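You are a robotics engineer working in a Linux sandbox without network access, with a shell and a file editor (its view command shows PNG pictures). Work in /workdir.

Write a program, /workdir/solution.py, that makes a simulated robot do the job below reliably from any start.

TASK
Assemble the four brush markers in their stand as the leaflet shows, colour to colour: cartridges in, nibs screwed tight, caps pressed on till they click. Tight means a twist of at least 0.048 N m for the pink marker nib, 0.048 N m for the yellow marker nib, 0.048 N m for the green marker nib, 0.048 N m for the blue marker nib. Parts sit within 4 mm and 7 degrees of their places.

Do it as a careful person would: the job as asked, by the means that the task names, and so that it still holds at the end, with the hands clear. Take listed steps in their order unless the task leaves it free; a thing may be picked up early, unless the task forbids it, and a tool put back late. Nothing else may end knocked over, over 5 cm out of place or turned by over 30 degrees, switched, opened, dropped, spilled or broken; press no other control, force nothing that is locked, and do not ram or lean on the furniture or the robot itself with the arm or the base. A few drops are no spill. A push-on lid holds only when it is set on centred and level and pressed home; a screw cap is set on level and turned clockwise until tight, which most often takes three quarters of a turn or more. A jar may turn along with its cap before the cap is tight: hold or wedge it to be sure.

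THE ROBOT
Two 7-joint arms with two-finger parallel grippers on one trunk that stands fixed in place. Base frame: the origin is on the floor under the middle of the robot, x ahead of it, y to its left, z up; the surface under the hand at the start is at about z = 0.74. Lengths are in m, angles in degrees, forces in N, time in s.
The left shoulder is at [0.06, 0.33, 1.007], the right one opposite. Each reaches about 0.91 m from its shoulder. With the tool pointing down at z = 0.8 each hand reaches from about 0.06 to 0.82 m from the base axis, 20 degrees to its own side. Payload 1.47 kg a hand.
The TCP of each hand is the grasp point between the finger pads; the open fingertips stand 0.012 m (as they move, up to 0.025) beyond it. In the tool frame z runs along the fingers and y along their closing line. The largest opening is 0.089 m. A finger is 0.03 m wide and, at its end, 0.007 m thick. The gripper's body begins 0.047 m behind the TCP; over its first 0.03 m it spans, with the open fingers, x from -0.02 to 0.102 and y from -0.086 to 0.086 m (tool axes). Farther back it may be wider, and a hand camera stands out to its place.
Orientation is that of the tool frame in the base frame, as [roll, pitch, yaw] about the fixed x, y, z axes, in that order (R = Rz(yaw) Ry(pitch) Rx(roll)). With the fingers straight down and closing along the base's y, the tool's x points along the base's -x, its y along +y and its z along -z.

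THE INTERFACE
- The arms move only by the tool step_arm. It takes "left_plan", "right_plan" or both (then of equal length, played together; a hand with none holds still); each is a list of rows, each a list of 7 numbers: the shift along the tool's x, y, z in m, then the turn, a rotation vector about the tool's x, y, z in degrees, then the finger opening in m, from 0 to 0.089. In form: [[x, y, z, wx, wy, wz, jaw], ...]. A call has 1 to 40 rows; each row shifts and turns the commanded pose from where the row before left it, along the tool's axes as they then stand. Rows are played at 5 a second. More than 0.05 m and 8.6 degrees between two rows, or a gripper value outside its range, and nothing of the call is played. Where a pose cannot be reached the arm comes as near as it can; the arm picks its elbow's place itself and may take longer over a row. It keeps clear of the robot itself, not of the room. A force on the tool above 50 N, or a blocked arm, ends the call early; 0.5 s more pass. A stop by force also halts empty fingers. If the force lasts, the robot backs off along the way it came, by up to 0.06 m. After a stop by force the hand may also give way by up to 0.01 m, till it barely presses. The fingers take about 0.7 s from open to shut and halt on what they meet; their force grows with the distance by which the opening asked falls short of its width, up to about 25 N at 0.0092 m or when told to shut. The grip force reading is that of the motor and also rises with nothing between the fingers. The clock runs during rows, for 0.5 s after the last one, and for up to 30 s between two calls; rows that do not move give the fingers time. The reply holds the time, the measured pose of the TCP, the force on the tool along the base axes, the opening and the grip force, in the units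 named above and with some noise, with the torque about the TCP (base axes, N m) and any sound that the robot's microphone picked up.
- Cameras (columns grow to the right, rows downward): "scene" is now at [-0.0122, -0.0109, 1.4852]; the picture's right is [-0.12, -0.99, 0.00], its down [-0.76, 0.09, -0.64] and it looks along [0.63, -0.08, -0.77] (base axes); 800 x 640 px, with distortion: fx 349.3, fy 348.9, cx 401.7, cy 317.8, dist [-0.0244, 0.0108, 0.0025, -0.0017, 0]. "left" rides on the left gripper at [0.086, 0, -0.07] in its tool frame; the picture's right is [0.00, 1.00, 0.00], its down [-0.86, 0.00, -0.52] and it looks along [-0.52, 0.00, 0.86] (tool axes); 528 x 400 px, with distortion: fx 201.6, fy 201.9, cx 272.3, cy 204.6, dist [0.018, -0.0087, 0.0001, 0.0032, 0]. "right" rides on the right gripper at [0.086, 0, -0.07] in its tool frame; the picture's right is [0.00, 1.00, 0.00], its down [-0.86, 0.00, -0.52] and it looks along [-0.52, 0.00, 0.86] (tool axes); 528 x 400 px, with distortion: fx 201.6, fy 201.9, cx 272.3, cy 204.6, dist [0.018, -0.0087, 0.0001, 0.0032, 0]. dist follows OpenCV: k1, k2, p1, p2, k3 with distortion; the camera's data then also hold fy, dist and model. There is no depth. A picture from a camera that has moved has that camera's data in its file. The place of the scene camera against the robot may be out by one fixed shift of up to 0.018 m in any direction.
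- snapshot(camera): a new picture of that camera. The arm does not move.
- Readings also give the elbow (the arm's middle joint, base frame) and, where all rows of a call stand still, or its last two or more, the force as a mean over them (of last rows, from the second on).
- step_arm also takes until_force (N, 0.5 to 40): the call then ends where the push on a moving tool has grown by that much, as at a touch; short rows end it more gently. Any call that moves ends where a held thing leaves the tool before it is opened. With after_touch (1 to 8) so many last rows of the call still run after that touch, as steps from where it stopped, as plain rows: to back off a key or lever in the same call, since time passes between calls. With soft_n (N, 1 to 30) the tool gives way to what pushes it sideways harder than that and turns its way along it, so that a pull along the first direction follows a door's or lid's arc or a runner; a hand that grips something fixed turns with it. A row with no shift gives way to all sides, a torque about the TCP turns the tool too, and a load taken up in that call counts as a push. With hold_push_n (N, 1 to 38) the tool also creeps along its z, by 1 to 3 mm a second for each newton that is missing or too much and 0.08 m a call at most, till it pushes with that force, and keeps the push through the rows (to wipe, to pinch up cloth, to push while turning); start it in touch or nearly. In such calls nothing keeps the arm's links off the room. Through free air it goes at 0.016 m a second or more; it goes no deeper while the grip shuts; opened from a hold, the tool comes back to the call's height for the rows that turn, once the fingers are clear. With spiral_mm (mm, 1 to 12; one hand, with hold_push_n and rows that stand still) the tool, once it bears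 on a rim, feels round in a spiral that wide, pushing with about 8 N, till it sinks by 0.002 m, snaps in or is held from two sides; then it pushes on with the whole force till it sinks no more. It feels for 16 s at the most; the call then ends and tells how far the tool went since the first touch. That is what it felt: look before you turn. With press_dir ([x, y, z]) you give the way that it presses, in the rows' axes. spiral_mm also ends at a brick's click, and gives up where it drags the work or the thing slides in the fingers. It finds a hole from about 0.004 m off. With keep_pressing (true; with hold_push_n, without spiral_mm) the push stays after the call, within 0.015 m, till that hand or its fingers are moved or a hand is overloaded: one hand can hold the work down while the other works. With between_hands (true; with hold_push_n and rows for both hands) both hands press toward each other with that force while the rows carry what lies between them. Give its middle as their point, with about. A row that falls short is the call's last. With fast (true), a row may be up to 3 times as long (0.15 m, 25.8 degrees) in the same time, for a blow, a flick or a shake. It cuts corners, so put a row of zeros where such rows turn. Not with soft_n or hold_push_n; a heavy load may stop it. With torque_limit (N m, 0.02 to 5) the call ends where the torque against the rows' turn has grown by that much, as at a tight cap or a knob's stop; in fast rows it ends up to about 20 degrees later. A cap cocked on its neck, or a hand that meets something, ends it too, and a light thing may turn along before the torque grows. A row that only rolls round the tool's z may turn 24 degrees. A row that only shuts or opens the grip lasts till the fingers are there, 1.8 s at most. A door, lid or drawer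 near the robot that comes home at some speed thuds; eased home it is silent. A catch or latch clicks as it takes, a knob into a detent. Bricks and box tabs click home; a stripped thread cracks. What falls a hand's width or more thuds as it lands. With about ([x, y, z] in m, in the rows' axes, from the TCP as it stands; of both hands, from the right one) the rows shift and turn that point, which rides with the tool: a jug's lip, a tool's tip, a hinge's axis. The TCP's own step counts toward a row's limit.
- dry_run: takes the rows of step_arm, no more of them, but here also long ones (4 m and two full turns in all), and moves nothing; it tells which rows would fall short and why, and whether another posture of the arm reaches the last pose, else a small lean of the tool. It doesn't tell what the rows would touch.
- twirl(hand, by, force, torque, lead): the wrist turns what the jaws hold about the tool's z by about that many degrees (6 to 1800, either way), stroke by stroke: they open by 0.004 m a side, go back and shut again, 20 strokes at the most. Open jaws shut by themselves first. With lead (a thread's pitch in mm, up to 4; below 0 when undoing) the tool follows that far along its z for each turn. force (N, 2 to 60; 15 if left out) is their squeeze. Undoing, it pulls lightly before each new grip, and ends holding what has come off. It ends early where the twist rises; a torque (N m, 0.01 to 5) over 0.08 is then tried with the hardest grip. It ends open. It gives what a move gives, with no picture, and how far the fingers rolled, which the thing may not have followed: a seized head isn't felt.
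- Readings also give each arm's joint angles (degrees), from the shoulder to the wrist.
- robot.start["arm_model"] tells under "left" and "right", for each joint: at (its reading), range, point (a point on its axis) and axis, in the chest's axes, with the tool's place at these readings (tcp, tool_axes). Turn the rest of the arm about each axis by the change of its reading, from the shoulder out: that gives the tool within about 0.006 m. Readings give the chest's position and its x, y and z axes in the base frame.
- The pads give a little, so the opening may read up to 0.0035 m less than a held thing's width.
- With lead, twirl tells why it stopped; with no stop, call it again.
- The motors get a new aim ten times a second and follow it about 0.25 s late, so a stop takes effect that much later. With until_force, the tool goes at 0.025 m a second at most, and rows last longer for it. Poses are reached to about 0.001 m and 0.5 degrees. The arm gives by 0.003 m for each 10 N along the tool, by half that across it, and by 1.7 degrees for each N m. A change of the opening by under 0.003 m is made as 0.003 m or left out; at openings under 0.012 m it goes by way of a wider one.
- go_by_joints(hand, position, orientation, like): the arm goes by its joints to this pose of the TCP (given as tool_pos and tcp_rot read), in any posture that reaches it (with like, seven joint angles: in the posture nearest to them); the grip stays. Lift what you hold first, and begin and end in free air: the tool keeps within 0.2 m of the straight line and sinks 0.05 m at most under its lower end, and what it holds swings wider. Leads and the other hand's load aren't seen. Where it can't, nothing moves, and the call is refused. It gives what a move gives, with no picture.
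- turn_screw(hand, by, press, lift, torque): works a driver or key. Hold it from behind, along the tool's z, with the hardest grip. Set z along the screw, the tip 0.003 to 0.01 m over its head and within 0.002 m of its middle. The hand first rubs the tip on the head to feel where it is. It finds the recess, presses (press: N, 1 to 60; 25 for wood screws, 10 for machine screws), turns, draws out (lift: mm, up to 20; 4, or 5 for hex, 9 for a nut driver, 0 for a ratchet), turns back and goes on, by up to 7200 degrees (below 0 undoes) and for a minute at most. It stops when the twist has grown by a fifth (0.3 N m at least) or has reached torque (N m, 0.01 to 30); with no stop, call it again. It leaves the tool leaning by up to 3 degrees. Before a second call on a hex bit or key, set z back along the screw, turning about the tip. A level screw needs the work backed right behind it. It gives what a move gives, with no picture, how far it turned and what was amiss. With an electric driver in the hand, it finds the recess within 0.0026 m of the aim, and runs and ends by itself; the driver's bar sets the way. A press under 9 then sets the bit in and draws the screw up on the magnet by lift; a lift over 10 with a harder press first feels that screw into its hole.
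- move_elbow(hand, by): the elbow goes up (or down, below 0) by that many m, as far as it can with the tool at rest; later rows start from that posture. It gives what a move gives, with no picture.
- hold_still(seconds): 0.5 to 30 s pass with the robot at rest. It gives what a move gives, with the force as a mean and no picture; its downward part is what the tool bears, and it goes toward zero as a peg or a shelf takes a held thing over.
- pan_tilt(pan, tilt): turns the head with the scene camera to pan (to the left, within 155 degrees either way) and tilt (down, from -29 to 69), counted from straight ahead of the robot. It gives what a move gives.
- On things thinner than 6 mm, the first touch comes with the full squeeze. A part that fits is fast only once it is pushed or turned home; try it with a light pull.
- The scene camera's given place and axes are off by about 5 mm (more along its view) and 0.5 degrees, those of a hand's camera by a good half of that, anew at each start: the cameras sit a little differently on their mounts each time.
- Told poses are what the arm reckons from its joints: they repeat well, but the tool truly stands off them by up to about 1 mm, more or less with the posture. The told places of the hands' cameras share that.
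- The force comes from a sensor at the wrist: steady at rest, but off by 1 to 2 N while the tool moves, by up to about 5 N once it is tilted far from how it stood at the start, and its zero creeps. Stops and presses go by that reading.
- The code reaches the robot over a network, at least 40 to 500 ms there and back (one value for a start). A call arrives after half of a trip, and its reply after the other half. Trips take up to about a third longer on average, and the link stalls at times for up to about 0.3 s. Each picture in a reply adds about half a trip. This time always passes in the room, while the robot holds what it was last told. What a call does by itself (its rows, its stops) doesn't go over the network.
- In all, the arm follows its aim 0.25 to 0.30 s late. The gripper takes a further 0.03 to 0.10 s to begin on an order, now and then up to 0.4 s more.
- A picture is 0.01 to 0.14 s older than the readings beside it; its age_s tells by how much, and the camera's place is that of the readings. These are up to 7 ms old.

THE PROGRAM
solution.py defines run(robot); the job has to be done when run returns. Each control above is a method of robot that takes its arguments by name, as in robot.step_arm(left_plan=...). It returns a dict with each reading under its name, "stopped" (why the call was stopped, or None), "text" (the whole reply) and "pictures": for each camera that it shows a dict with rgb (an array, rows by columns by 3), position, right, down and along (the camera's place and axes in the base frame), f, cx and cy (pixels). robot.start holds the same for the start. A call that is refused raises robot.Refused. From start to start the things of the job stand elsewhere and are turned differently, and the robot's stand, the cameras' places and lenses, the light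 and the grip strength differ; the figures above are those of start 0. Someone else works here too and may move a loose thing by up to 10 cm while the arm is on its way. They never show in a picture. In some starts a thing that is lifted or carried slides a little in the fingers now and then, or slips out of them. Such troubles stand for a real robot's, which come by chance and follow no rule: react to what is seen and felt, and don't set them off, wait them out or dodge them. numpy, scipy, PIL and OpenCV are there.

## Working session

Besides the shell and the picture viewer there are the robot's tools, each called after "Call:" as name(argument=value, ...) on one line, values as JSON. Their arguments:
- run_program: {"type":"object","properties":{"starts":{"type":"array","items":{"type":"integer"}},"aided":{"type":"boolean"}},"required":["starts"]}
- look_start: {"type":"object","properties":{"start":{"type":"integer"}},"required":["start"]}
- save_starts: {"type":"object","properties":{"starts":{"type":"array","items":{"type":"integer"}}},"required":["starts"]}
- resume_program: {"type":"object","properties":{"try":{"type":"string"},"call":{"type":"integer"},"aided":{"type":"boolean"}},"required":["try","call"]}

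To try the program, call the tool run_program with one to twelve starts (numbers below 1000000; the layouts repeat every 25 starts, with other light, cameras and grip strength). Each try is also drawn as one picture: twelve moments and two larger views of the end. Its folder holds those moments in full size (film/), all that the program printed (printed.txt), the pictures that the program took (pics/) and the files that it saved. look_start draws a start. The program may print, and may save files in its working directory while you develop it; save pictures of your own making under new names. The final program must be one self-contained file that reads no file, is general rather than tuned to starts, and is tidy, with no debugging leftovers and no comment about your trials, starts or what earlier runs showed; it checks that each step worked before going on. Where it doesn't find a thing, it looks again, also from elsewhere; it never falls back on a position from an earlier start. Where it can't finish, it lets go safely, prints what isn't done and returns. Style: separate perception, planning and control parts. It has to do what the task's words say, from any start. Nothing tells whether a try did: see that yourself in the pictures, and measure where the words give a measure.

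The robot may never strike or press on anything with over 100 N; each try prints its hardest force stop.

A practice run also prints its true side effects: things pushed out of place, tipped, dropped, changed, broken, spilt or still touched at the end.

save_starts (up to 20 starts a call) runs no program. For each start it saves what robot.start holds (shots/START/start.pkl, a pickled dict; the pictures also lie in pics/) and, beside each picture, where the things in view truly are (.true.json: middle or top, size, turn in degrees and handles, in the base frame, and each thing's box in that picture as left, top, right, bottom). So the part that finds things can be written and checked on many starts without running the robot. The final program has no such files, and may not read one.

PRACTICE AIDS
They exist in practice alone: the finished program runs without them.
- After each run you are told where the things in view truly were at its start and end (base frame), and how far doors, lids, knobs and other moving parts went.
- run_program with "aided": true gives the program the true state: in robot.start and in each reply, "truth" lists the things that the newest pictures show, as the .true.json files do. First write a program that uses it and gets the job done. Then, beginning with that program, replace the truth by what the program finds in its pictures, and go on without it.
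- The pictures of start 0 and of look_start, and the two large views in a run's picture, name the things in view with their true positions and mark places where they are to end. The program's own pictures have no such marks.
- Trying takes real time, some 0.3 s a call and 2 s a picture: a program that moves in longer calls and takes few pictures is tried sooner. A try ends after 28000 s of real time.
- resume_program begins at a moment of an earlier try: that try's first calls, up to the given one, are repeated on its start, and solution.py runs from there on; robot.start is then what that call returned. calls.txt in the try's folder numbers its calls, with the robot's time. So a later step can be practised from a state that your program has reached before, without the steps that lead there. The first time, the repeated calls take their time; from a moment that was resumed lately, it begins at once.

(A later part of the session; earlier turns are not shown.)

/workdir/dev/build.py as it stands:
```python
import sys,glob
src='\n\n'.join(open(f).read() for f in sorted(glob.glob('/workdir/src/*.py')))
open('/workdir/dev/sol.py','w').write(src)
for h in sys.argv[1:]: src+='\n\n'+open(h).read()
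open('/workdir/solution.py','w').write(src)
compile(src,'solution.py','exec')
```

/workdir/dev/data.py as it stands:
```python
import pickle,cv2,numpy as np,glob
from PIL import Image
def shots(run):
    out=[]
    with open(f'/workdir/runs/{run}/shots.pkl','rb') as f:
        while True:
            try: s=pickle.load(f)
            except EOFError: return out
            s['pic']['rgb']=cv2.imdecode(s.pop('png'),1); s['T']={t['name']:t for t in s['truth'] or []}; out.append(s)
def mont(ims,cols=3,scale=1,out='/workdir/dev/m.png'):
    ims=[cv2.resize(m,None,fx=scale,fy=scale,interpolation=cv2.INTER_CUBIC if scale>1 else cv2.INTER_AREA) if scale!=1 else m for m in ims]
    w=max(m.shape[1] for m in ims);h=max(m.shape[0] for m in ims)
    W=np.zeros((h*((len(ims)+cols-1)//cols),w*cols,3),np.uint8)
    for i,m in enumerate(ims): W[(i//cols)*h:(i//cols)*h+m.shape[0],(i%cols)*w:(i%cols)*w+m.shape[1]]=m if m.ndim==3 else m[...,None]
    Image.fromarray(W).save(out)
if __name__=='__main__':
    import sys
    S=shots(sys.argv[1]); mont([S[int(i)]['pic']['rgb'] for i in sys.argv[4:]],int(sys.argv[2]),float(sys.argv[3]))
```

```bash
cd /workdir && sed -n 360,710p src/20_perception.py
```

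```text
def compare(views, part, sunk=0.0):
    """Draw the part as each view would show it, and compare that with the pictures."""
    slices, sums = list(slices_of(part, sunk)), np.zeros(8)
    for view in views:
        corner, (covered, coloured, sure) = drawing(view, part, slices)
        window = np.float32([[1, 0, -corner[0]], [0, 1, -corner[1]]])
        own, seen, fixed = (cv2.warpAffine(image, window, covered.shape[::-1], flags=cv2.INTER_NEAREST)
                            for image in (paint(view, part.colour), view.clear, view.fixed[part.colour]))
        gap = cv2.distanceTransform(np.uint8(covered < 0.5), cv2.DIST_L2, 3)
        around = seen * (gap > 2) * (gap < 4.5)
        core = cv2.distanceTransform(np.uint8(coloured > 0.5), cv2.DIST_L2, 3) > 1.5
        lacking = sure * seen * (1 - own) * (1 - fixed)
        sums += [x.sum() for x in (coloured, coloured * seen, sure * seen, coloured * seen * own,
                                   lacking, lacking * core, around, around * own)]
    area, shown, due, agreed, lacking, lacking_inside, ring, spilt = sums
    quality = agreed / max(agreed + 1.5 * lacking_inside, 0.45 * due, 1) - spilt / max(ring, 1)
    return Sighting(part, agreed - lacking, quality, shown / max(area, 1))


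def measure_part(views, guess, spread, sunk=0.0, reaches=(5, 3, 2, 2), across=UP):
    """Refine a part's pose. The spread's z is along the part and its x as near as can be to `across`."""
    axes = frame(guess.axis, across + np.array([1e-3, 0, 0]))
    fit = fit_outline(views, PartBody(guess.kind, guess.colour, sunk), make_pose(guess.middle, axes), spread, reaches)
    middle, axis = fit.pose[:3, 3], fit.pose[:3, 2]
    return compare(views, replace(guess, foot=middle - axis * guess.kind.length / 2, axis=axis), sunk)


def sunk_length(kind, axis):
    return SOCKET_DEPTH if kind in (BARREL, CARTRIDGE) and axis[2] > 0.9 else 0.0


def guesses(views, view, pixels, kind, colour):
    """The poses, lying or standing, that best explain a patch of pixels in a view."""
    pixels = pixels[np.linspace(0, len(pixels) - 1, min(len(pixels), 70)).astype(int)].astype(float)

    def best_poses(directions, heights, count):
        middles = np.vstack([view.on_plane(pixels, TABLE_Z + height) for height in heights])
        middles, axes = np.repeat(middles, len(directions), axis=0), np.tile(directions, (len(middles), 1))
        inside, outside = PartBody(kind, colour, sunk_length(kind, axes[0])).agreement(views, middles, axes)
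        score = inside - 0.7 * outside
        for _ in range(count):
            best = np.argmax(score)
            if score[best] > 0.4:
                yield Part(kind, colour, middles[best] - axes[best] * kind.length / 2, axes[best])
            score[(axes @ axes[best] > 0.7) & (np.linalg.norm(middles - middles[best], axis=1) < 20 * MM)] = 0

    yield from best_poses(heading(np.arange(0, 360, 15)), LYING_LEVELS + kind.radius, 2)
    for axis in (UP,) if kind is CARTRIDGE else (UP, -UP):
        standing = [part for level in STANDING_LEVELS for part in best_poses(axis[None], [level + kind.length / 2], 1)]
        yield from sorted(standing, key=lambda part: -compare(views, part, sunk_length(kind, axis)).gain)[:2]


def overlap(a, b):
    """Whether two parts would have to share the same space."""
    points = a.at(np.linspace(0.15, 0.85, 7) * a.kind.length)
    return min(solid.distance(points).min() for solid in b.solids()) < 0


def settle_guess(views, guess):
    """The best sighting near a guess. A cap is also tried end for end, and shifted by the width of its ring."""
    def measured(part, reaches):
        spread = [6, 6, 6, 12, 2, 1] if part.is_lying else [6, 6, 6, 0.3, 0.3, 1]
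        return measure_part(views, part, spread, sunk_length(part.kind, part.axis), reaches)

    first = measured(guess, (6, 4, 3, 2))
    if guess.kind is not CAP or first.quality < 0.6:
        return first
    part = first.part
    sight = unit(part.middle - np.mean([view.origin for view in views], axis=0))
    variants = [replace(part, foot=part.middle + sight * depth + part.axis * (shift - way * CAP.length / 2), axis=way * part.axis)
                for way in (1, -1) for shift in np.arange(-6, 7, 2) * MM for depth in np.arange(-10, 11, 5) * MM]
    best = max(variants, key=lambda variant: compare(views, variant).gain)
    return max(first, measured(best, (2, 1.5, 1.5)), key=lambda sighting: sighting.gain)


def unexplained(view, colour, parts, least=0.5, margin=5):
    """The pixels of a colour that none of the parts accounts for."""
    mask = (paint(view, colour) > least) & (view.clear > 0)
    for part in parts:
        if part.colour == colour:
            mask &= ~part_mask(view, part, margin)
    return mask


def find_parts(views, colour, kinds, is_plausible):
    """The loose parts of a colour that two or more views show, one of each kind at most."""
    sightings = []
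    for view in views:
        patches = unexplained(view, colour, [s.part for s in sightings if s.quality > 0.9], margin=2)
        for pixels in blobs(cv2.morphologyEx(np.uint8(patches), cv2.MORPH_CLOSE, np.ones((5, 5), np.uint8)), 50):
            if is_plausible(view.on_plane(pixels.mean(axis=0), TABLE_Z + 20 * MM)[0]):
                sightings += [settle_guess(views, guess) for kind in kinds
                              for guess in guesses(views, view, pixels, kind, colour)]
    chosen = []
    for sighting in sorted(sightings, key=lambda s: -s.gain):
        part = sighting.part
        highest_ground = STAND_TOP + 20 * MM if part.is_lying else SOCKET_BOARD_TOP
        if (sighting.quality > 0.78 and sighting.seen > 0.8 and TABLE_Z - 5 * MM < part.lowest < highest_ground + 5 * MM
                and not any(o.part.kind is part.kind or overlap(o.part, part) or overlap(part, o.part) for o in chosen)):
            chosen.append(sighting)
    return chosen


# --- The table from the head's camera ----------------------------------------

SURFACE_REDNESS = {"table": (-0.24, -0.075), "pale": (-0.075, 0.08), "wood": (0.05, 0.4)}
CELL = 4 * MM
WORK_AREA = np.array([[0.2, -0.8], [1.1, 0.8]])


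def surface(view, name):
    """For each pixel, from 0 to 1, how surely it shows that surface."""
    if name not in view.maps:
        low, high = SURFACE_REDNESS[name]
        view.maps[name] = np.clip(0.5 + np.minimum(view.redness - low, high - view.redness) / 0.05, 0, 1)
    return view.maps[name]


def placements(view, name, height, inside, outside, yaws):
    """Level poses, best first, at which one rectangle (x0, x1, y0, y1) shows a surface and others the table."""
    cells = np.stack(np.meshgrid(*(np.arange(a, b, CELL) for a, b in WORK_AREA.T), [height], indexing="ij"), -1)[:, :, 0]
    own, table = (sample(surface(view, key), view.project(cells)) for key in (name, "table"))
    ticks = np.arange(-60, 61) * CELL
    offsets = np.stack(np.meshgrid(ticks, ticks, indexing="ij"), -1)

    def share(image, rectangles, yaw):
        x, y = np.moveaxis(offsets @ turn(UP * yaw)[:2, :2], -1, 0)
        masks = [(x >= x0) & (x <= x1) & (y >= y0) & (y <= y1) for x0, x1, y0, y1 in rectangles]
        return cv2.filter2D(image, -1, np.float32(np.mean([m / m.sum() for m in masks], axis=0)),
                            borderType=cv2.BORDER_CONSTANT)

    scores = np.array([share(own, [inside], yaw) + share(table, outside, yaw) for yaw in yaws]) / 2
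    while scores.max() > 0.55:
        k, row, column = np.unravel_index(np.argmax(scores), scores.shape)
        yield make_pose(cells[row, column], turn(UP * yaws[k]))
        scores[:, np.linalg.norm(cells - cells[row, column], axis=-1) < 0.2] = 0


def slab_placements(view, name, size, height):
    x, y = np.asarray(size[:2]) / 2
    near, far = 6 * MM, 22 * MM + height - TABLE_Z
    rim = [(x + near, x + far, -y, y), (-x - far, -x - near, -y, y), (-x, x, y + near, y + far), (-x, x, -y - far, -y - near)]
    return placements(view, name, height, (-x, x, -y, y), rim, np.arange(-90, 90, 4))


def fit_slab(views, size, pose, reaches):
    return fit_outline(views, OnTable(slab(size).skin(1.0)), pose, [15, 15, 0.01, 0.01, 0.01, 4], reaches)


def find_stand(view):
    """The stand, with the order of the colours read from its labels; or None."""
    patch = np.array([(x, y, 0) for x in (-10, 0, 10) for y in (-3, 0, 3)]) * MM
    for rough in slab_placements(view, "wood", STAND_SIZE, STAND_TOP):
        fitted = fit_slab([view], STAND_SIZE, rough, (6, 4, 2, 2)).pose
        for pose in (fitted, fitted @ make_pose(np.zeros(3), turn(UP * 180))):
            pixels = view.project(transform(pose, LABELS[:, None] + patch))
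            shares = np.array([sample(paint(view, colour), pixels).mean(axis=1) for colour in COLOURS])
            order = max(itertools.permutations(range(4)), key=lambda order: shares[order, range(4)].sum())
            if np.sort(shares[order, range(4)])[1] > 0.3:
                return Stand(pose, tuple(COLOURS[k] for k in order))
    return None


def find_boards(view, known):
    """The boards. The one with studs shows them as dark dots, but so do sockets once their parts are gone."""
    light = view.rgb.max(axis=2)
    dots = 1 - ndimage.minimum_filter(light, 7) / (cv2.medianBlur(np.uint8(light.clip(0, 255)), 15) + 1.0)
    boards = []
    for rough in itertools.islice(slab_placements(view, "pale", BOARD_SIZE, STUD_BOARD_TOP), 2):
        board = refined_board([view], Board(rough, True), (6, 4, 2, 2))
        pixels = view.project(transform(board.pose, STUDS))
        coloured = np.max([sample(cv2.dilate(paint(view, c), np.ones((7, 7))), pixels) for c in COLOURS], axis=0)
        studded = [other.studded for other in known if np.linalg.norm(other.pose[:3, 3] - board.pose[:3, 3]) < 0.15]
        if not (studded[0] if studded else np.sum((sample(dots, pixels) > 0.25) & (coloured < 0.3)) >= 2):
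            raised = shifted(board.pose, (SOCKET_BOARD_TOP - STUD_BOARD_TOP) * UP)
            board = refined_board([view], Board(raised, False), (6, 4, 2, 2))
        boards.append(board)
    return boards


def refined_board(views, board, reaches):
    fit = fit_slab(views, board.size, board.pose, reaches)
    return replace(board, pose=fit.pose) if fit.support > 0.4 and fit.found > 60 else board


def find_leaflet(view):
    """A box that begins at the leaflet's leaning face and takes in all that is behind it; or None."""
    y, lean = LEAFLET_WIDTH / 2, make_pose(np.zeros(3), turn([0, LEAFLET_LEAN, 0]))
    face = transform(lean, np.array([(0, side * y, z) for side in (-1, 1) for z in (0, LEAFLET_SLANT)]))
    rim = [(-0.02, -0.004, -y, y), (0, 0.05, y + 0.01, y + 0.05), (0, 0.05, -y - 0.05, -y - 0.01)]
    for rough in placements(view, "pale", TABLE_Z, (0.004, 0.03, -y, y), rim, np.arange(-40, 41, 4)):
        fit = fit_outline([view], OnTable(face), rough, [15, 15, 0.01, 0.01, 0.01, 4], (6, 4, 2, 2))
        if fit.support > 0.25:
            return Box.between([0, -y, -0.1], [0.25, y, LEAFLET_SLANT]).placed(fit.pose @ lean)
    return None


def blank_out_fixtures(view, world):
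    """Take the leaflet's prints, the labels and the markers in the stand out of a view's colours."""
    face = world.leaflet.half * [[-1, side, height] for side in (-1, 1) for height in (-0.45, 1)] if world.leaflet else None
    prints = hull_mask(view, [] if face is None else [transform(world.leaflet.pose, face)], 2)
    patch = np.array([(x, y, 0) for x in (-25, 25) for y in (-11, 11)]) * MM
    for colour, label in zip(world.stand.order, LABELS):
        pieces = [transform(world.stand.pose, label + patch)]
        if world.progress[colour]:
            pieces += [corners for corners, _, _ in slices_of(world.marker(colour))]
        view.fixed[colour] = np.uint8(prints | hull_mask(view, pieces, 4))
        paint(view, colour)[view.fixed[colour] > 0] = 0


def find_spots(view, world):
    """The patches of the parts' colours on the table, the boards and the stand that no known part accounts for."""
    blank_out_fixtures(view, world)
    light = view.rgb.mean(axis=2)
    lit = light > 0.4 * np.percentile(light, 75)
    ground = np.float32(lit) * np.maximum(surface(view, "table"), surface(view, "pale"))
    ground[hull_mask(view, [world.stand.solid().skin(1.0)], 0)] = 1
    least_area = 30 * MM ** 2 * (view.focus[0] / (view.origin[2] - TABLE_Z)) ** 2
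    spots = []
    for colour in COLOURS:
        patches = unexplained(view, colour, world.loose.values(), 0.35)
        for pixels in blobs(cv2.morphologyEx(np.uint8(patches), cv2.MORPH_CLOSE, np.ones((7, 3))), least_area):
            middle = pixels.mean(axis=0)
            around = middle + circle(1.0)[:, :2] * (np.ptp(pixels, axis=0) / 2 + 5)
            rough = view.on_plane(middle, SOCKET_BOARD_TOP + 20 * MM)[0]
            level, height = world.level_at(rough), (70 if world.has_sockets_at(rough) else 25) * MM
            place = view.on_plane(middle, level + height / 2)[0]
            if sample(ground, around).mean() > 0.5 and np.all((WORK_AREA[0] < place[:2]) & (place[:2] < WORK_AREA[1])):
                solid = Rod(place - UP * height / 2, place + UP * height / 2, 18 * MM)
                spots.append(Spot(colour, place, [solid] if level < STAND_TOP - MM else []))
    return spots


def note_scene(view, world):
    """Take what is known of the table anew from a view of all of it; tells whether it shows the stand."""
    stand = find_stand(view)
    if stand:
        known = world.stand and np.abs(transform(world.stand.pose, HOLES) - transform(stand.pose, HOLES)).max() < 4 * MM
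        world.stand, world.leaflet = world.stand if known else stand, find_leaflet(view) or world.leaflet
        world.boards, world.loose = find_boards(view, world.boards), {}
        world.spots = find_spots(view, world)
    return bool(stand)


# --- Close looks with a hand's camera ----------------------------------------

LOOK_RADIUS = 0.085     # how far from the place looked at a pair of views shows all


def measure_stand(views, stand):
    """The stand's pose from its outline and then from its holes; or None."""
    rough = fit_slab(views, STAND_SIZE, stand.pose, (24, 12, 6, 3))
    fit = fit_outline(views, Holes(HOLES), rough.pose, [5, 5, 0.05, 0.01, 0.01, 2], (5, 3, 2, 2))
    best = fit if fit.support > 0.5 else rough if rough.support > 0.4 else None
    return best and replace(stand, pose=best.pose)


def rested(part, world):
    """A part that seems to rest on the ground or in a socket, set exactly there."""
    level = world.level_at(part.at(np.linspace(0.2, 0.8, 3) * part.kind.shank))
    if part.tilt < 5 and world.has_sockets_at(part.foot) and part.lowest < level - SOCKET_DEPTH / 2:
        level -= SOCKET_DEPTH
    gap = part.lowest - level
    return part.moved(-UP * gap) if abs(np.sin(np.radians(2 * part.tilt))) < 0.17 and abs(gap) < 6 * MM else part


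def note_parts(views, place, world):
    """Bring what is known of the loose parts round a place up to date; gives the parts that were seen well."""
    def is_near(point, reach=LOOK_RADIUS):
        return np.linalg.norm((point - place)[:2]) < reach

    world.boards = [refined_board(views, board, (10, 6, 3, 2)) for board in world.boards]
    world.loose = {key: part for key, part in world.loose.items() if not is_near(part.middle)}
    world.spots = [spot for spot in world.spots if not is_near(spot.place)]
    for view in views:
        blank_out_fixtures(view, world)
    found = []
    for colour in COLOURS:
        sightings = find_parts(views, colour, world.loose_kinds(colour), lambda point: is_near(point, 1.4 * LOOK_RADIUS))
        parts = [rested(s.part, world) for s in sightings if s.seen > 0.9 and is_near(s.part.middle, 1.2 * LOOK_RADIUS)]
        for part in parts:
            world.note(part)
        found += parts
        for pixels in blobs(unexplained(views[0], colour, [*world.loose.values(), *(s.part for s in sightings)]), 60):
            rough = views[0].on_plane(pixels.mean(axis=0), STUD_BOARD_TOP + 10 * MM)[0]
            level, height = world.level_at(rough), (70 if world.has_sockets_at(rough) else 22) * MM
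            (x, y), size, angle = cv2.minAreaRect(np.float32(views[0].on_plane(pixels, level + 10 * MM)[:, :2]))
            middle = np.array([x, y, level + height / 2])
            if is_near(middle):
                world.spots.append(Spot(colour, middle, [Box(make_pose(middle, turn(UP * angle)), [*size, height])]))
    return found


def measure_again(view, part, sunk):
    """A part from one close view. Its height is taken as known; None if it isn't there."""
    spread = [0.1, 4, 4, 4, 0.2, 1] if part.is_lying else [4, 4, 0.1, 0.1, 0.1, 1]
    sighting = measure_part([view], part, spread, sunk, (8, 5, 3, 2, 2))
    close = np.linalg.norm(sighting.part.middle - part.middle) < 7 * MM
    return sighting.part if close and sighting.quality > 0.55 and sighting.seen > 0.4 else None


def measure_load(views, load):
    """The part in the fingers, from views given in the tool frame; None if it is not seen there."""
    side = np.array([0.0, 1.0, 0.0])
    kept = measure_part(views, load, [1, 1.5, 3, 0.4, 0.5, 1], reaches=(5, 3, 2, 2), across=side)
    if kept.quality > 0.7 and np.linalg.norm(kept.part.middle - load.middle) < 1.2 * MM:
        return kept.part
    slides = np.array(list(itertools.product(np.arange(-24, 25, 4) * MM, np.arange(-12, 13, 4) * MM, np.arange(-40, 41, 8))))
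    axes = np.array([turn(side * angle) @ load.axis for angle in slides[:, 2]])
    middles = load.middle + slides[:, :1] * axes + slides[:, 1:2] * np.cross(axes, side)
    inside, outside = PartBody(load.kind, load.colour).agreement(views, middles, axes)
    starts = [replace(load, foot=middles[k] - axes[k] * load.kind.length / 2, axis=axes[k]) for k in np.argsort(outside - inside)[:6]]
    slid = max((measure_part(views, start, [1, 5, 5, 8, 0.5, 1], reaches=(6, 4, 3, 2, 2), across=side)
                for start in [kept.part] + starts), key=lambda sighting: sighting.gain)
    best = slid if slid.gain > kept.gain + 0.04 * abs(slid.gain) else kept
    return best.part if best.quality > 0.55 else None


def measure_marker(views, marker):
    """The sighting of a marker that stands in its hole, where it may lean a little."""
    return measure_part(views, marker, [3, 3, 0.4, 0.4, 0.4, 1], HOLE_DEPTH, (7, 5, 3, 2, 2))


def measure_nib(views, nib):
    """A nib on its barrel, seen from above, with its height taken as known; None if it isn't there."""
    sighting = measure_part(views, nib, [4, 4, 2, 0.2, 0.2, 1], reaches=(8, 5, 3, 2, 2))
    shift = sighting.part.at(NIB.shank / 2) - nib.at(NIB.shank / 2)
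    return nib.moved(shift * [1, 1, 0]) if sighting.quality > 0.55 else None


def measure_aim(views, world, step, colour):
    """The point on which a step's part has to be centred; None if its hole or its marker isn't there."""
    if step is SET_BARREL:
        hole = make_pose(world.stand.hole(colour))
        fit = fit_outline(views, Holes([np.zeros(3)]), hole, [4, 4, 0.3, 0.01, 0.01, 0.01], (6, 4, 2, 2))
        if fit.support > 0.5 and fit.found > 20:
            return fit.pose[:3, 3]
        stand = measure_stand(views, world.stand) if fit.expected < 20 else None
        return stand and stand.hole(colour)
    sighting = measure_marker(views, world.marker(colour))
    return sighting.part.at(step.narrows) if sighting.quality > 0.55 and sighting.seen > 0.3 else None


def steps_seen(views, world, colour):
    """How many steps the marker of a colour looks to have been through; the last one does not show."""
    sightings = [measure_marker(views, world.marker(colour, steps)) for steps in range(1, len(STEPS))]
    best = max(sightings, key=lambda sighting: sighting.gain)
    return sightings.index(best) + 1 if best.quality > 0.55 else 0
```

```bash
cd /workdir && python3 dev/build.py dev/rec.py && ls dev && cat dev/rv.py | head -60
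```

```text
ba.py
base.py
build.py
c1.py
c2.py
cam.py
data.py
e1.py
fing.py
goes.py
goes2.py
kin.py
ld.py
list.py
m.png
m2.png
mont.py
moved.py
o1.py
o2.py
o3.py
o4.py
o5.py
pl.py
rec.py
rv.py
sol.py
st0.py
sub.py
survey.py
t.py
tp.py
ts.py
vis.py
"""Replay helpers for recorded runs."""
import sys; sys.path.insert(0,'/workdir/dev')
from data import *
from sol import *
np.set_printoptions(precision=2, suppress=True, linewidth=200)
K={k.name:k for k in KINDS}
def dec(e): return e and Part(K[e[0]],e[1],e[2],e[3])
def tool(s):
    h=s['cam']; st=s['state']
    return make_pose(st[h+'_tool_pos'],Rotation.from_euler('xyz',st[h+'_tcp_rot'],degrees=True).as_matrix())
def width(s): return s['state'][s['cam']+'_width']
def wview(s,mask_load=True):
    v=hand_view(s['pic'],tool(s),s['mount'],s['gains'],width(s))
    if s['load'] and mask_load: v.clear[part_mask(v,dec(s['load']).placed(tool(s)),3)]=0
    return v
def tview(s): return View(s['pic'],s['mount'],s['gains'])
def world(s):
    w=World(); w.stand=s['stand'] and Stand(*s['stand']); w.boards=[Board(*b) for b in s['boards']]
    w.leaflet=s['leaflet'] and Box(*s['leaflet']); w.progress=dict(s['progress'])
    w.loose={(p.kind,p.colour):p for p in map(dec,s['loose'])}; return w
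def tname(kind,c): return f"{c} {'ink' if kind is CARTRIDGE else 'marker'} {kind.name}"
def crop(v,parts,c,R=45,K=5,cols=((255,255,255),(255,0,0),(0,255,255))):
    u=v.project(np.array(c)); x0,y0=int(u[0]-R),int(u[1]-R)
    M=np.float32([[K,0,-K*x0+(K-1)/2],[0,K,-K*y0+(K-1)/2]])
    im=cv2.warpAffine(np.clip(v.rgb,0,255).astype(np.uint8),M,(2*R*K,2*R*K),flags=cv2.INTER_CUBIC)
    for p,col in zip(parts,list(cols)*9):
        for w in v.project(outline(v,[c for c,_,_ in slices_of(p)],3)[0]): cv2.circle(im,tuple((M@[*w,1]).round().astype(int)),1,col,-1)
    return im
```

Call:
run_program(starts=[23,24,1,12,8,14], aided=true)

```text
start 23: the program ran to its end; ended at 1880 s after 1191 calls; force stops 0; side effects: none; picture: runs/022_start23/film.png
truly, at the start (base frame, m): marker stand middle [0.673, -0.007, 0.759], turned -90.0 degrees; pink marker barrel middle [0.758, 0.335, 0.785], turned -90.0 degrees; pink ink cartridge middle [0.643, 0.275, 0.775], turned -90.0 degrees; yellow marker barrel middle [0.758, 0.215, 0.785], turned -90.0 degrees; yellow ink cartridge middle [0.643, 0.335, 0.775], turned -90.0 degrees; green marker barrel middle [0.758, 0.395, 0.785], turned -90.0 degrees; green ink cartridge middle [0.643, 0.215, 0.775], turned -90.0 degrees; blue marker barrel middle [0.758, 0.275, 0.785], turned -90.0 degrees; blue ink cartridge middle [0.643, 0.395, 0.775], turned -90.0 degrees; pink marker nib middle [0.656, -0.305, 0.759], turned -168.0 degrees; pink marker cap middle [0.687, -0.395, 0.759], turned -165.0 degrees; yellow marker nib middle [0.743, -0.25, 0.759], turned -156.0 degrees; yellow marker cap middle [0.812, -0.397, 0.759], turned -31.0 degrees; green marker nib middle [0.699, -0.351, 0.759], turned -179.0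 degrees; green marker cap middle [0.804, -0.314, 0.759], turned 80.0 degrees; blue marker nib middle [0.723, -0.431, 0.759], turned 26.0 degrees
truly, at the end (base frame, m): marker stand middle [0.673, -0.007, 0.759], turned -90.0 degrees; pink marker barrel middle [0.68, 0.089, 0.793], turned -114.0 degrees; yellow marker barrel middle [0.681, 0.025, 0.793], turned -113.0 degrees; green marker barrel middle [0.68, -0.039, 0.793], turned -144.0 degrees; blue marker barrel middle [0.681, -0.103, 0.793], turned -141.0 degrees; pink marker nib middle [0.68, 0.089, 0.858], turned 171.0 degrees; pink marker cap middle [0.68, 0.089, 0.876], turned -145.0 degrees; yellow marker nib middle [0.681, 0.025, 0.858], turned 159.0 degrees; yellow marker cap middle [0.681, 0.025, 0.876], turned -178.0 degrees; green marker nib middle [0.68, -0.039, 0.858], turned 150.0 degrees; green marker cap middle [0.68, -0.039, 0.876], turned 148.0 degrees; blue marker nib middle [0.681, -0.103, 0.858], turned -100.0 degrees; blue marker cap middle [0.681, -0.103, 0.876], turned -111.0 degrees
All four markers are assembled.

start 24: the program ran to its end; ended at 1582 s after 1205 calls; force stops 0; side effects: none; picture: runs/022_start24/film.png
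truly, at the start (base frame, m): marker stand middle [0.606, -0.112, 0.759], turned -88.0 degrees; pink marker barrel middle [0.658, 0.235, 0.785], turned -90.0 degrees; pink ink cartridge middle [0.543, 0.175, 0.775], turned -90.0 degrees; yellow marker barrel middle [0.658, 0.115, 0.785], turned -90.0 degrees; yellow ink cartridge middle [0.543, 0.235, 0.775], turned -90.0 degrees; green marker barrel middle [0.658, 0.295, 0.785], turned -90.0 degrees; green ink cartridge middle [0.543, 0.115, 0.775], turned -90.0 degrees; blue marker barrel middle [0.658, 0.175, 0.785], turned -90.0 degrees; blue ink cartridge middle [0.543, 0.295, 0.775], turned -90.0 degrees; pink marker nib middle [0.696, -0.522, 0.759], turned -152.0 degrees; pink marker cap middle [0.673, -0.41, 0.759], turned -76.0 degrees; yellow marker nib middle [0.502, -0.52, 0.759], turned 159.0 degrees; yellow marker cap middle [0.58, -0.433, 0.759], turned -150.0 degrees; green marker nib middle [0.613, -0.391, 0.759], turned 18.0 degrees; green marker cap middle [0.716, -0.335, 0.759], turned 148.0 degrees; blue marker nib middle [0.574, -0.496, 0.759], turned -152.0 degrees
truly, at the end (base frame, m): marker stand middle [0.606, -0.112, 0.759], turned -88.0 degrees; pink marker barrel middle [0.611, -0.015, 0.793], turned -125.0 degrees; yellow marker barrel middle [0.613, -0.08, 0.793], turned -123.0 degrees; green marker barrel middle [0.615, -0.144, 0.793], turned -59.0 degrees; blue marker barrel middle [0.617, -0.208, 0.793], turned -126.0 degrees; pink marker nib middle [0.611, -0.015, 0.858], turned 150.0 degrees; pink marker cap middle [0.611, -0.015, 0.876], turned 159.0 degrees; yellow marker nib middle [0.613, -0.08, 0.858], turned 160.0 degrees; yellow marker cap middle [0.613, -0.08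, 0.876], turned 149.0 degrees; green marker nib middle [0.615, -0.144, 0.858], turned -100.0 degrees; green marker cap middle [0.615, -0.144, 0.876], turned 149.0 degrees; blue marker nib middle [0.617, -0.208, 0.858], turned -111.0 degrees; blue marker cap middle [0.617, -0.208, 0.876], turned -84.0 degrees; nib board middle [0.586, -0.396, 0.748], turned -88.0 degrees
All four markers are assembled.

start 1: the program ran to its end; ended at 1982 s after 1293 calls; force stops 0; side effects: none; picture: runs/022_start1/film.png
truly, at the start (base frame, m): marker stand middle [0.693, -0.017, 0.759], turned -99.0 degrees; pink marker barrel middle [0.758, 0.335, 0.785], turned -90.0 degrees; pink ink cartridge middle [0.643, 0.275, 0.775], turned -90.0 degrees; yellow marker barrel middle [0.758, 0.215, 0.785], turned -90.0 degrees; yellow ink cartridge middle [0.643, 0.335, 0.775], turned -90.0 degrees; green marker barrel middle [0.758, 0.395, 0.785], turned -90.0 degrees; green ink cartridge middle [0.643, 0.215, 0.775], turned -90.0 degrees; blue marker barrel middle [0.758, 0.275, 0.785], turned -90.0 degrees; blue ink cartridge middle [0.643, 0.395, 0.775], turned -90.0 degrees; pink marker nib middle [0.643, -0.283, 0.759], turned -44.0 degrees; pink marker cap middle [0.756, -0.368, 0.77], turned -96.0 degrees; yellow marker nib middle [0.62, -0.441, 0.759], turned -32.0 degrees; yellow marker cap middle [0.755, -0.274, 0.759], turned 72.0 degrees; green marker nib middle [0.701, -0.32, 0.759], turned 36.0 degrees; green marker cap middle [0.697, -0.389, 0.759], turned 87.0 degrees; blue marker nib middle [0.615, -0.325, 0.759], turned 81.0 degrees
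truly, at the end (base frame, m): marker stand middle [0.693, -0.017, 0.759], turned -99.0 degrees; pink marker barrel middle [0.715, 0.077, 0.793], turned -141.0 degrees; yellow marker barrel middle [0.705, 0.014, 0.793], turned -133.0 degrees; green marker barrel middle [0.696, -0.05, 0.793], turned -124.0 degrees; blue marker barrel middle [0.687, -0.113, 0.793], turned -110.0 degrees; pink marker nib middle [0.715, 0.077, 0.858], turned 159.0 degrees; pink marker cap middle [0.715, 0.077, 0.876], turned -82.0 degrees; yellow marker nib middle [0.705, 0.014, 0.858], turned 170.0 degrees; yellow marker cap middle [0.705, 0.014, 0.876], turned -159.0 degrees; green marker nib middle [0.696, -0.05, 0.858], turned 116.0 degrees; green marker cap middle [0.696, -0.05, 0.876], turned -43.0 degrees; blue marker nib middle [0.687, -0.113, 0.858], turned 78.0 degrees; blue marker cap middle [0.687, -0.113, 0.876], turned 146.0 degrees
Looking again, as the place for the pink barrel is not as expected.
All four markers are assembled.

start 12: the program ran to its end; ended at 1848 s after 1232 calls; force stops 0; side effects: none; picture: runs/022_start12/film.png
truly, at the start (base frame, m): marker stand middle [0.631, -0.016, 0.759], turned -103.0 degrees; pink marker barrel middle [0.708, 0.335, 0.785], turned -90.0 degrees; pink ink cartridge middle [0.593, 0.275, 0.775], turned -90.0 degrees; yellow marker barrel middle [0.708, 0.215, 0.785], turned -90.0 degrees; yellow ink cartridge middle [0.593, 0.335, 0.775], turned -90.0 degrees; green marker barrel middle [0.708, 0.395, 0.785], turned -90.0 degrees; green ink cartridge middle [0.593, 0.215, 0.775], turned -90.0 degrees; blue marker barrel middle [0.708, 0.275, 0.785], turned -90.0 degrees; blue ink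 cartridge middle [0.593, 0.395, 0.775], turned -90.0 degrees; pink marker nib middle [0.724, -0.285, 0.759], turned 114.0 degrees; pink marker cap middle [0.732, -0.331, 0.759], turned 97.0 degrees; yellow marker nib middle [0.587, -0.244, 0.778], turned -94.0 degrees; yellow marker cap middle [0.655, -0.439, 0.759], turned -67.0 degrees; green marker nib middle [0.668, -0.383, 0.759], turned -11.0 degrees; green marker cap middle [0.623, -0.282, 0.759], turned 89.0 degrees; blue marker nib middle [0.742, -0.432, 0.759], turned 164.0 degrees
truly, at the end (base frame, m): marker stand middle [0.631, -0.016, 0.759], turned -103.0 degrees; pink marker barrel middle [0.66, 0.076, 0.793], turned -112.0 degrees; yellow marker barrel middle [0.646, 0.014, 0.793], turned -110.0 degrees; green marker barrel middle [0.632, -0.048, 0.793], turned -131.0 degrees; blue marker barrel middle [0.618, -0.111, 0.793], turned -138.0 degrees; pink marker nib middle [0.66, 0.076, 0.858], turned 174.0 degrees; pink marker cap middle [0.66, 0.076, 0.876], turned 149.0 degrees; yellow marker nib middle [0.646, 0.014, 0.858], turned -144.0 degrees; yellow marker cap middle [0.646, 0.014, 0.876], turned 148.0 degrees; green marker nib middle [0.632, -0.048, 0.858], turned 85.0 degrees; green marker cap middle [0.632, -0.048, 0.876], turned 139.0 degrees; blue marker nib middle [0.618, -0.111, 0.858], turned -128.0 degrees; blue marker cap middle [0.618, -0.111, 0.876], turned -78.0 degrees
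Setback at 'cartridge in', blue: the blue cartridge slipped out of the fingers.
All four markers are assembled.

start 8: the program ran to its end; ended at 2149 s after 1260 calls; force stops 0; side effects: none; picture: runs/022_start8/film.png
truly, at the start (base frame, m): marker stand middle [0.69, 0.078, 0.759], turned -100.0 degrees; pink marker barrel middle [0.758, 0.435, 0.785], turned -90.0 degrees; pink ink cartridge middle [0.643, 0.375, 0.775], turned -90.0 degrees; yellow marker barrel middle [0.758, 0.315, 0.785], turned -90.0 degrees; yellow ink cartridge middle [0.643, 0.435, 0.775], turned -90.0 degrees; green marker barrel middle [0.758, 0.495, 0.785], turned -90.0 degrees; green ink cartridge middle [0.643, 0.315, 0.775], turned -90.0 degrees; blue marker barrel middle [0.758, 0.375, 0.785], turned -90.0 degrees; blue ink cartridge middle [0.643, 0.495, 0.775], turned -90.0 degrees; pink marker nib middle [0.808, -0.146, 0.759], turned 89.0 degrees; pink marker cap middle [0.599, -0.134, 0.759], turned 67.0 degrees; yellow marker nib middle [0.804, -0.324, 0.759], turned 165.0 degrees; yellow marker cap middle [0.731, -0.285, 0.759], turned 87.0 degrees; green marker nib middle [0.613, -0.28, 0.759], turned 100.0 degrees; green marker cap middle [0.603, -0.333, 0.759], turned 16.0 degrees; blue marker nib middle [0.671, -0.339, 0.759], turned 45.0 degrees
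truly, at the end (base frame, m): marker stand middle [0.689, 0.078, 0.759], turned -100.0 degrees; pink marker barrel middle [0.713, 0.171, 0.793], turned -114.0 degrees; yellow marker barrel middle [0.702, 0.108, 0.793], turned -110.0 degrees; green marker barrel middle [0.691, 0.045, 0.793], turned -125.0 degrees; blue marker barrel middle [0.68, -0.018, 0.793], turned -124.0 degrees; pink marker nib middle [0.713, 0.171, 0.858], turned -170.0 degrees; pink marker cap middle [0.713, 0.171, 0.876], turned -169.0 degrees; yellow marker nib middle [0.702, 0.108, 0.858], turned -180.0 degrees; yellow marker cap middle [0.702, 0.108, 0.876], turned -180.0 degrees; green marker nib middle [0.691, 0.045, 0.858], turned -90.0 degrees; green marker cap middle [0.691, 0.045, 0.876], turned -87.0 degrees; blue marker nib middle [0.68, -0.018, 0.858], turned -112.0 degrees; blue marker cap middle [0.68, -0.018, 0.876], turned -165.0 degrees
Setback at 'cap set on', yellow: the fingers met something beside the yellow cap.
Setback at 'cap set on', blue: the blue cap is no longer where it was.
All four markers are assembled.

start 14: the program ran to its end; ended at 1816 s after 1226 calls; force stops 0; side effects: none; picture: runs/022_start14/film.png
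truly, at the start (base frame, m): marker stand middle [0.554, 0.031, 0.759], turned -94.0 degrees; pink marker barrel middle [0.608, 0.385, 0.785], turned -90.0 degrees; pink ink cartridge middle [0.493, 0.325, 0.775], turned -90.0 degrees; yellow marker barrel middle [0.608, 0.265, 0.785], turned -90.0 degrees; yellow ink cartridge middle [0.493, 0.385, 0.775], turned -90.0 degrees; green marker barrel middle [0.608, 0.445, 0.785], turned -90.0 degrees; green ink cartridge middle [0.493, 0.265, 0.775], turned -90.0 degrees; blue marker barrel middle [0.608, 0.325, 0.785], turned -90.0 degrees; blue ink cartridge middle [0.493, 0.445, 0.775], turned -90.0 degrees; pink marker nib middle [0.567, -0.295, 0.759], turned -143.0 degrees; pink marker cap middle [0.458, -0.344, 0.759], turned 126.0 degrees; yellow marker nib middle [0.575, -0.199, 0.759], turned -109.0 degrees; yellow marker cap middle [0.459, -0.284, 0.759], turned 140.0 degrees; green marker nib middle [0.681, -0.218, 0.759], turned -30.0 degrees; green marker cap middle [0.693, -0.318, 0.759], turned -36.0 degrees; blue marker nib middle [0.612, -0.276, 0.759], turned 72.0 degrees
truly, at the end (base frame, m): marker stand middle [0.554, 0.031, 0.759], turned -94.0 degrees; pink marker barrel middle [0.569, 0.126, 0.793], turned -128.0 degrees; yellow marker barrel middle [0.564, 0.062, 0.793], turned -116.0 degrees; green marker barrel middle [0.56, -0.001, 0.793], turned -115.0 degrees; blue marker barrel middle [0.556, -0.066, 0.793], turned -126.0 degrees; pink marker nib middle [0.569, 0.126, 0.858], turned -113.0 degrees; pink marker cap middle [0.569, 0.126, 0.876], turned -159.0 degrees; yellow marker nib middle [0.564, 0.062, 0.858], turned 159.0 degrees; yellow marker cap middle [0.564, 0.062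, 0.876], turned 158.0 degrees; green marker nib middle [0.56, -0.001, 0.858], turned 149.0 degrees; green marker cap middle [0.56, -0.001, 0.876], turned -79.0 degrees; blue marker nib middle [0.556, -0.066, 0.858], turned -82.0 degrees; blue marker cap middle [0.556, -0.066, 0.876], turned -82.0 degrees; barrel board middle [0.553, 0.355, 0.75], turned -90.0 degrees; nib board middle [0.566, -0.271, 0.748], turned -91.0 degrees
All four markers are assembled.
```

View /workdir/runs/022_start12/film.png

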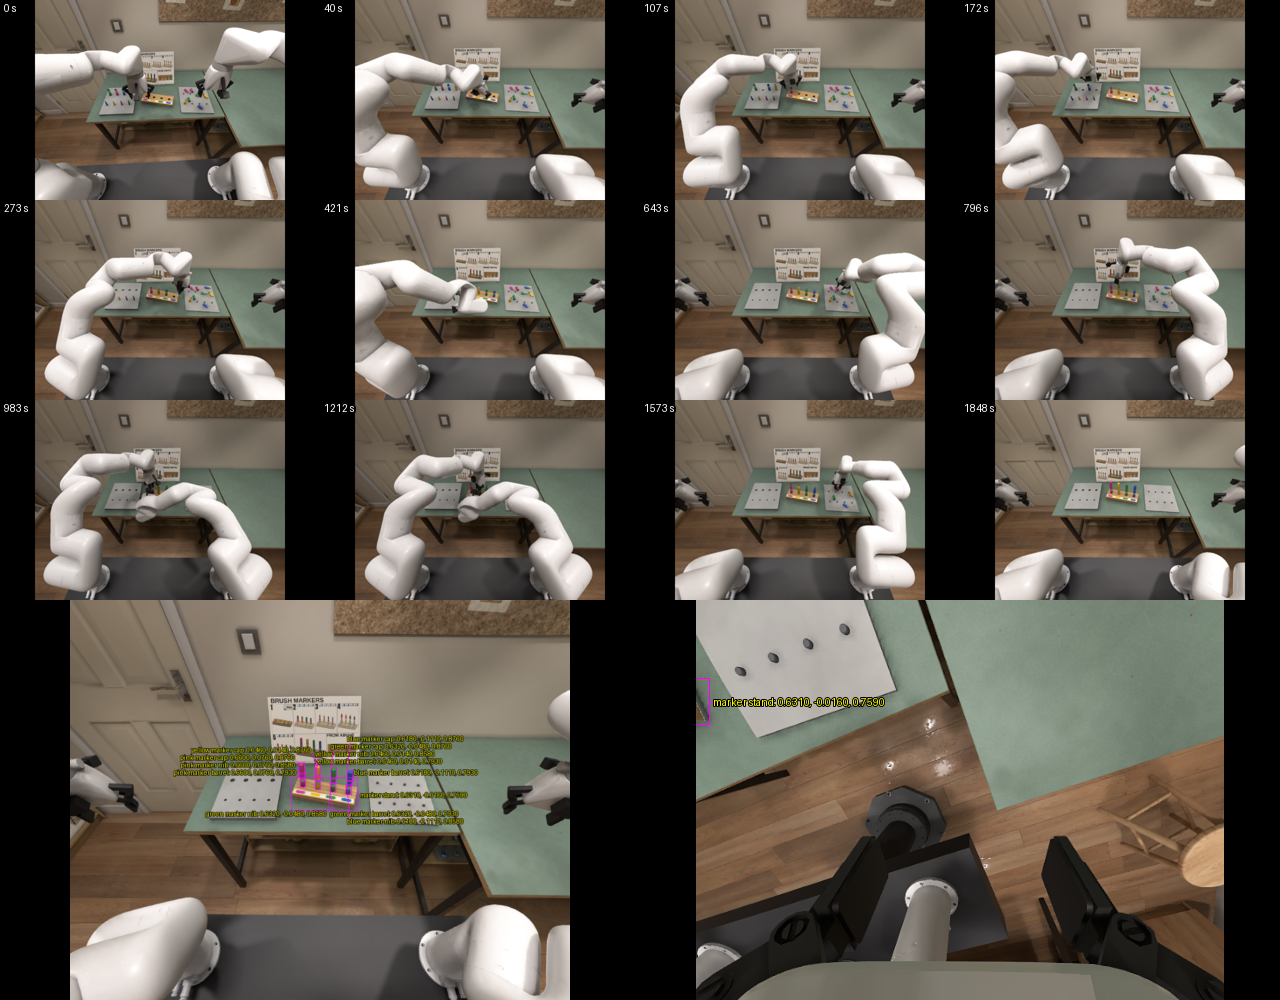

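```bash
cd /workdir && cp solution.py dev/good_022.py && grep -n -B22 -A12 "PRINT Setback" runs/022_start12/log.txt | cut -c1-230; cat runs/022_start12/printed.txt | head; ls runs/022_start12
```

```text
454-  #353  490.4 go l n0 [576.4 337.7 868.7] q [  2  22  11 108 -39  66 129] F [0.4, -0.3, 0.1] T [0.04, 0.05, 0.06] w 0.0244 dq 2  
455-  #354  491.9 go l n0 [593.4 392.6 906.2] q [-14  20  12 101 -14  65 124] F [0.1, 0.6, -0.2] T [-0.04, 0.02, 0.03] w 0.0244 dq 1  
456-  #355  495.6 st l n15f [594.9 391.2 836.7] q [-13  25  11 105 -16  56 127] F [0.1, 0.0, 0.7] T [0.0, -0.01, 0.03] w 0.0244   
457-  #356  496.8 st l n2 [594.9 390.8 836.9] q [-13  25  11 105 -16  56 127] F [0.2, 0.0, 0.6] T [0.0, 0.02, 0.03] w 0.0244   
458-   shot 65 left pick
459-= measure_again <blue cartridge [592.6 396.  774.8] tilt 0.0 az -38 err [ 0.6  1.  -0.2]> 0.0s
460-  #358  498.4 st l n2f [593.4 394.6 829.4] q [-13  26  10 106 -17  54 127] F [0.1, 0.2, 0.4] T [-0.03, 0.01, 0.03] w 0.0244   
461-  #359  499.8 st l n3f [594.7 393.3 814.4] q [-13  27  10 107 -17  52 128] F [-0.1, -0.4, 0.3] T [0.07, -0.02, 0.01] w 0.0244   
462-  #360  501.0 st l n2f [593.6 393.7 806.2] q [-12  28  10 107 -18  52 128] F [0.3, 0.0, 0.5] T [0.01, 0.04, 0.03] w 0.0244   
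463-  #361  502.2 st l n2 [593.6 393.6 806.4] q [-12  28  10 107 -18  52 128] F [0.1, -0.1, 0.5] T [0.01, 0.02, 0.03] w 0.0244   
464-  #362  503.6 st l n1 [593.6 393.6 806.4] q [-12  28  10 107 -18  52 128] F [0.2, 0.1, 0.5] T [0.0, 0.03, 0.03] w 0.0108   
465-  #363  504.8 st l n2 [593.6 393.6 806.4] q [-12  28  10 107 -18  52 128] F [0.4, 0.2, 0.5] T [-0.03, 0.06, 0.03] w 0.0108   
466-  #364  505.9 st l n2 [593.6 393.6 806.4] q [-12  28  10 107 -18  52 128] F [0.2, 0.0, 0.5] T [-0.01, 0.03, 0.03] w 0.0108   
467-   shot 66 left pick
468-= load err(tool) [0.5 0.7 0.3] tilt 0 true 0
469-  #366  507.7 st l n3 [593.4 393.7 826.7] q [-12  26  10 106 -17  54 127] F [0.2, 0.3, 0.2] T [-0.03, 0.04, 0.03] w 0.0108   
470-  #367  509.3 st l n4 [593.6 393.3 906.7] q [-12  20  10 101 -14  65 124] F [0.4, -0.2, 0.4] T [0.03, 0.04, 0.03] w 0.0108   
471-  #368  510.5 st l n2 [593.6 393.5 906.7] q [-12  20  10 101 -14  65 124] F [0.4, -0.3, 0.5] T [0.04, 0.04, 0.02] w 0.0108   
472-   shot 67 left pick
473-= load err(tool) [ 0.8 -0.2  1.1] tilt 0 true 0
474-> take_aim  left cartridge in
475-  #370  512.6 go l n0 [612.9 285.  924.7] q [ -6  20  16  98 -15  65 103] F [-0.1, -2.3, 0.7] T [0.22, 0.0, 0.01] w 0.0 dq 4 stopped (left hand): the held thing left the tool; the commanded pose is now the measured one stopped
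476:PRINT Setback at 'cartridge in', blue: the blue cartridge slipped out of the fingers.
477-> withdraw 
478-  #371  513.8 st l n1 [613.1 288.9 924.8] q [ -6  20  16  98 -15  65 103] F [0.2, 0.0, 0.2] T [0.01, 0.03, 0.02] w 0.01   
479-  #372  514.8 st l n1 [612.9 288.8 929.2] q [ -6  20  16  98 -15  65 102] F [0.0, -0.3, 0.2] T [0.06, 0.0, 0.02] w 0.01   
480-  #373  516.6 go l n0 [537.4 411.3 998. ] q [-16   0  12 113 -13  66  66] F [0.5, -0.2, 0.3] T [0.03, 0.07, 0.04] w 0.01 dq 7  
481-  #374  518.3 go l n0 [ 430.8  492.2 1035.3] q [-12 -20  -6 128 -12  66  30] F [-0.2, -0.2, 0.3] T [0.03, -0.03, 0.01] w 0.01 dq 0  
482-  #375  520.2 go l n0 [ 329.5  520.2 1029.8] q [-15 -40 -17 142 -10  67  -6] F [-0.2, 0.1, 0.6] T [-0.01, -0.01, 0.02] w 0.01 dq 0  
483-> survey 
484-  #376  521.4 pa r n0 [ 330.  -519.6 1029.7] q [ -4 -42 -25 142 -17  68   0] F [0.9, 0.5, 0.3] T [-0.04, 0.15, -0.02] w 0.0888   
485-   shot 68 scene survey
486-> inspect 
487-  #378  524.4 go r n0 [ 421.5 -487.4 1023.1] q [  8 -25 -16 135 -36  67  35] F [1.5, 0.5, 0.2] T [0.0, 0.2, -0.11] w 0.0888 dq 0  
488-  #379  526.8 go r n0 [ 526.1 -373.5 1005.5] q [ 21  -7  -6 128 -55  65  69] F [1.9, 0.8, -0.1] T [-0.06, 0.2, -0.24] w 0.0888 dq 0  
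Setback at 'cartridge in', blue: the blue cartridge slipped out of the fingers.
All four markers are assembled.
calls.txt
film
film.png
log.txt
pics
printed.txt
shots.pkl
solution.py
start.pkl
```

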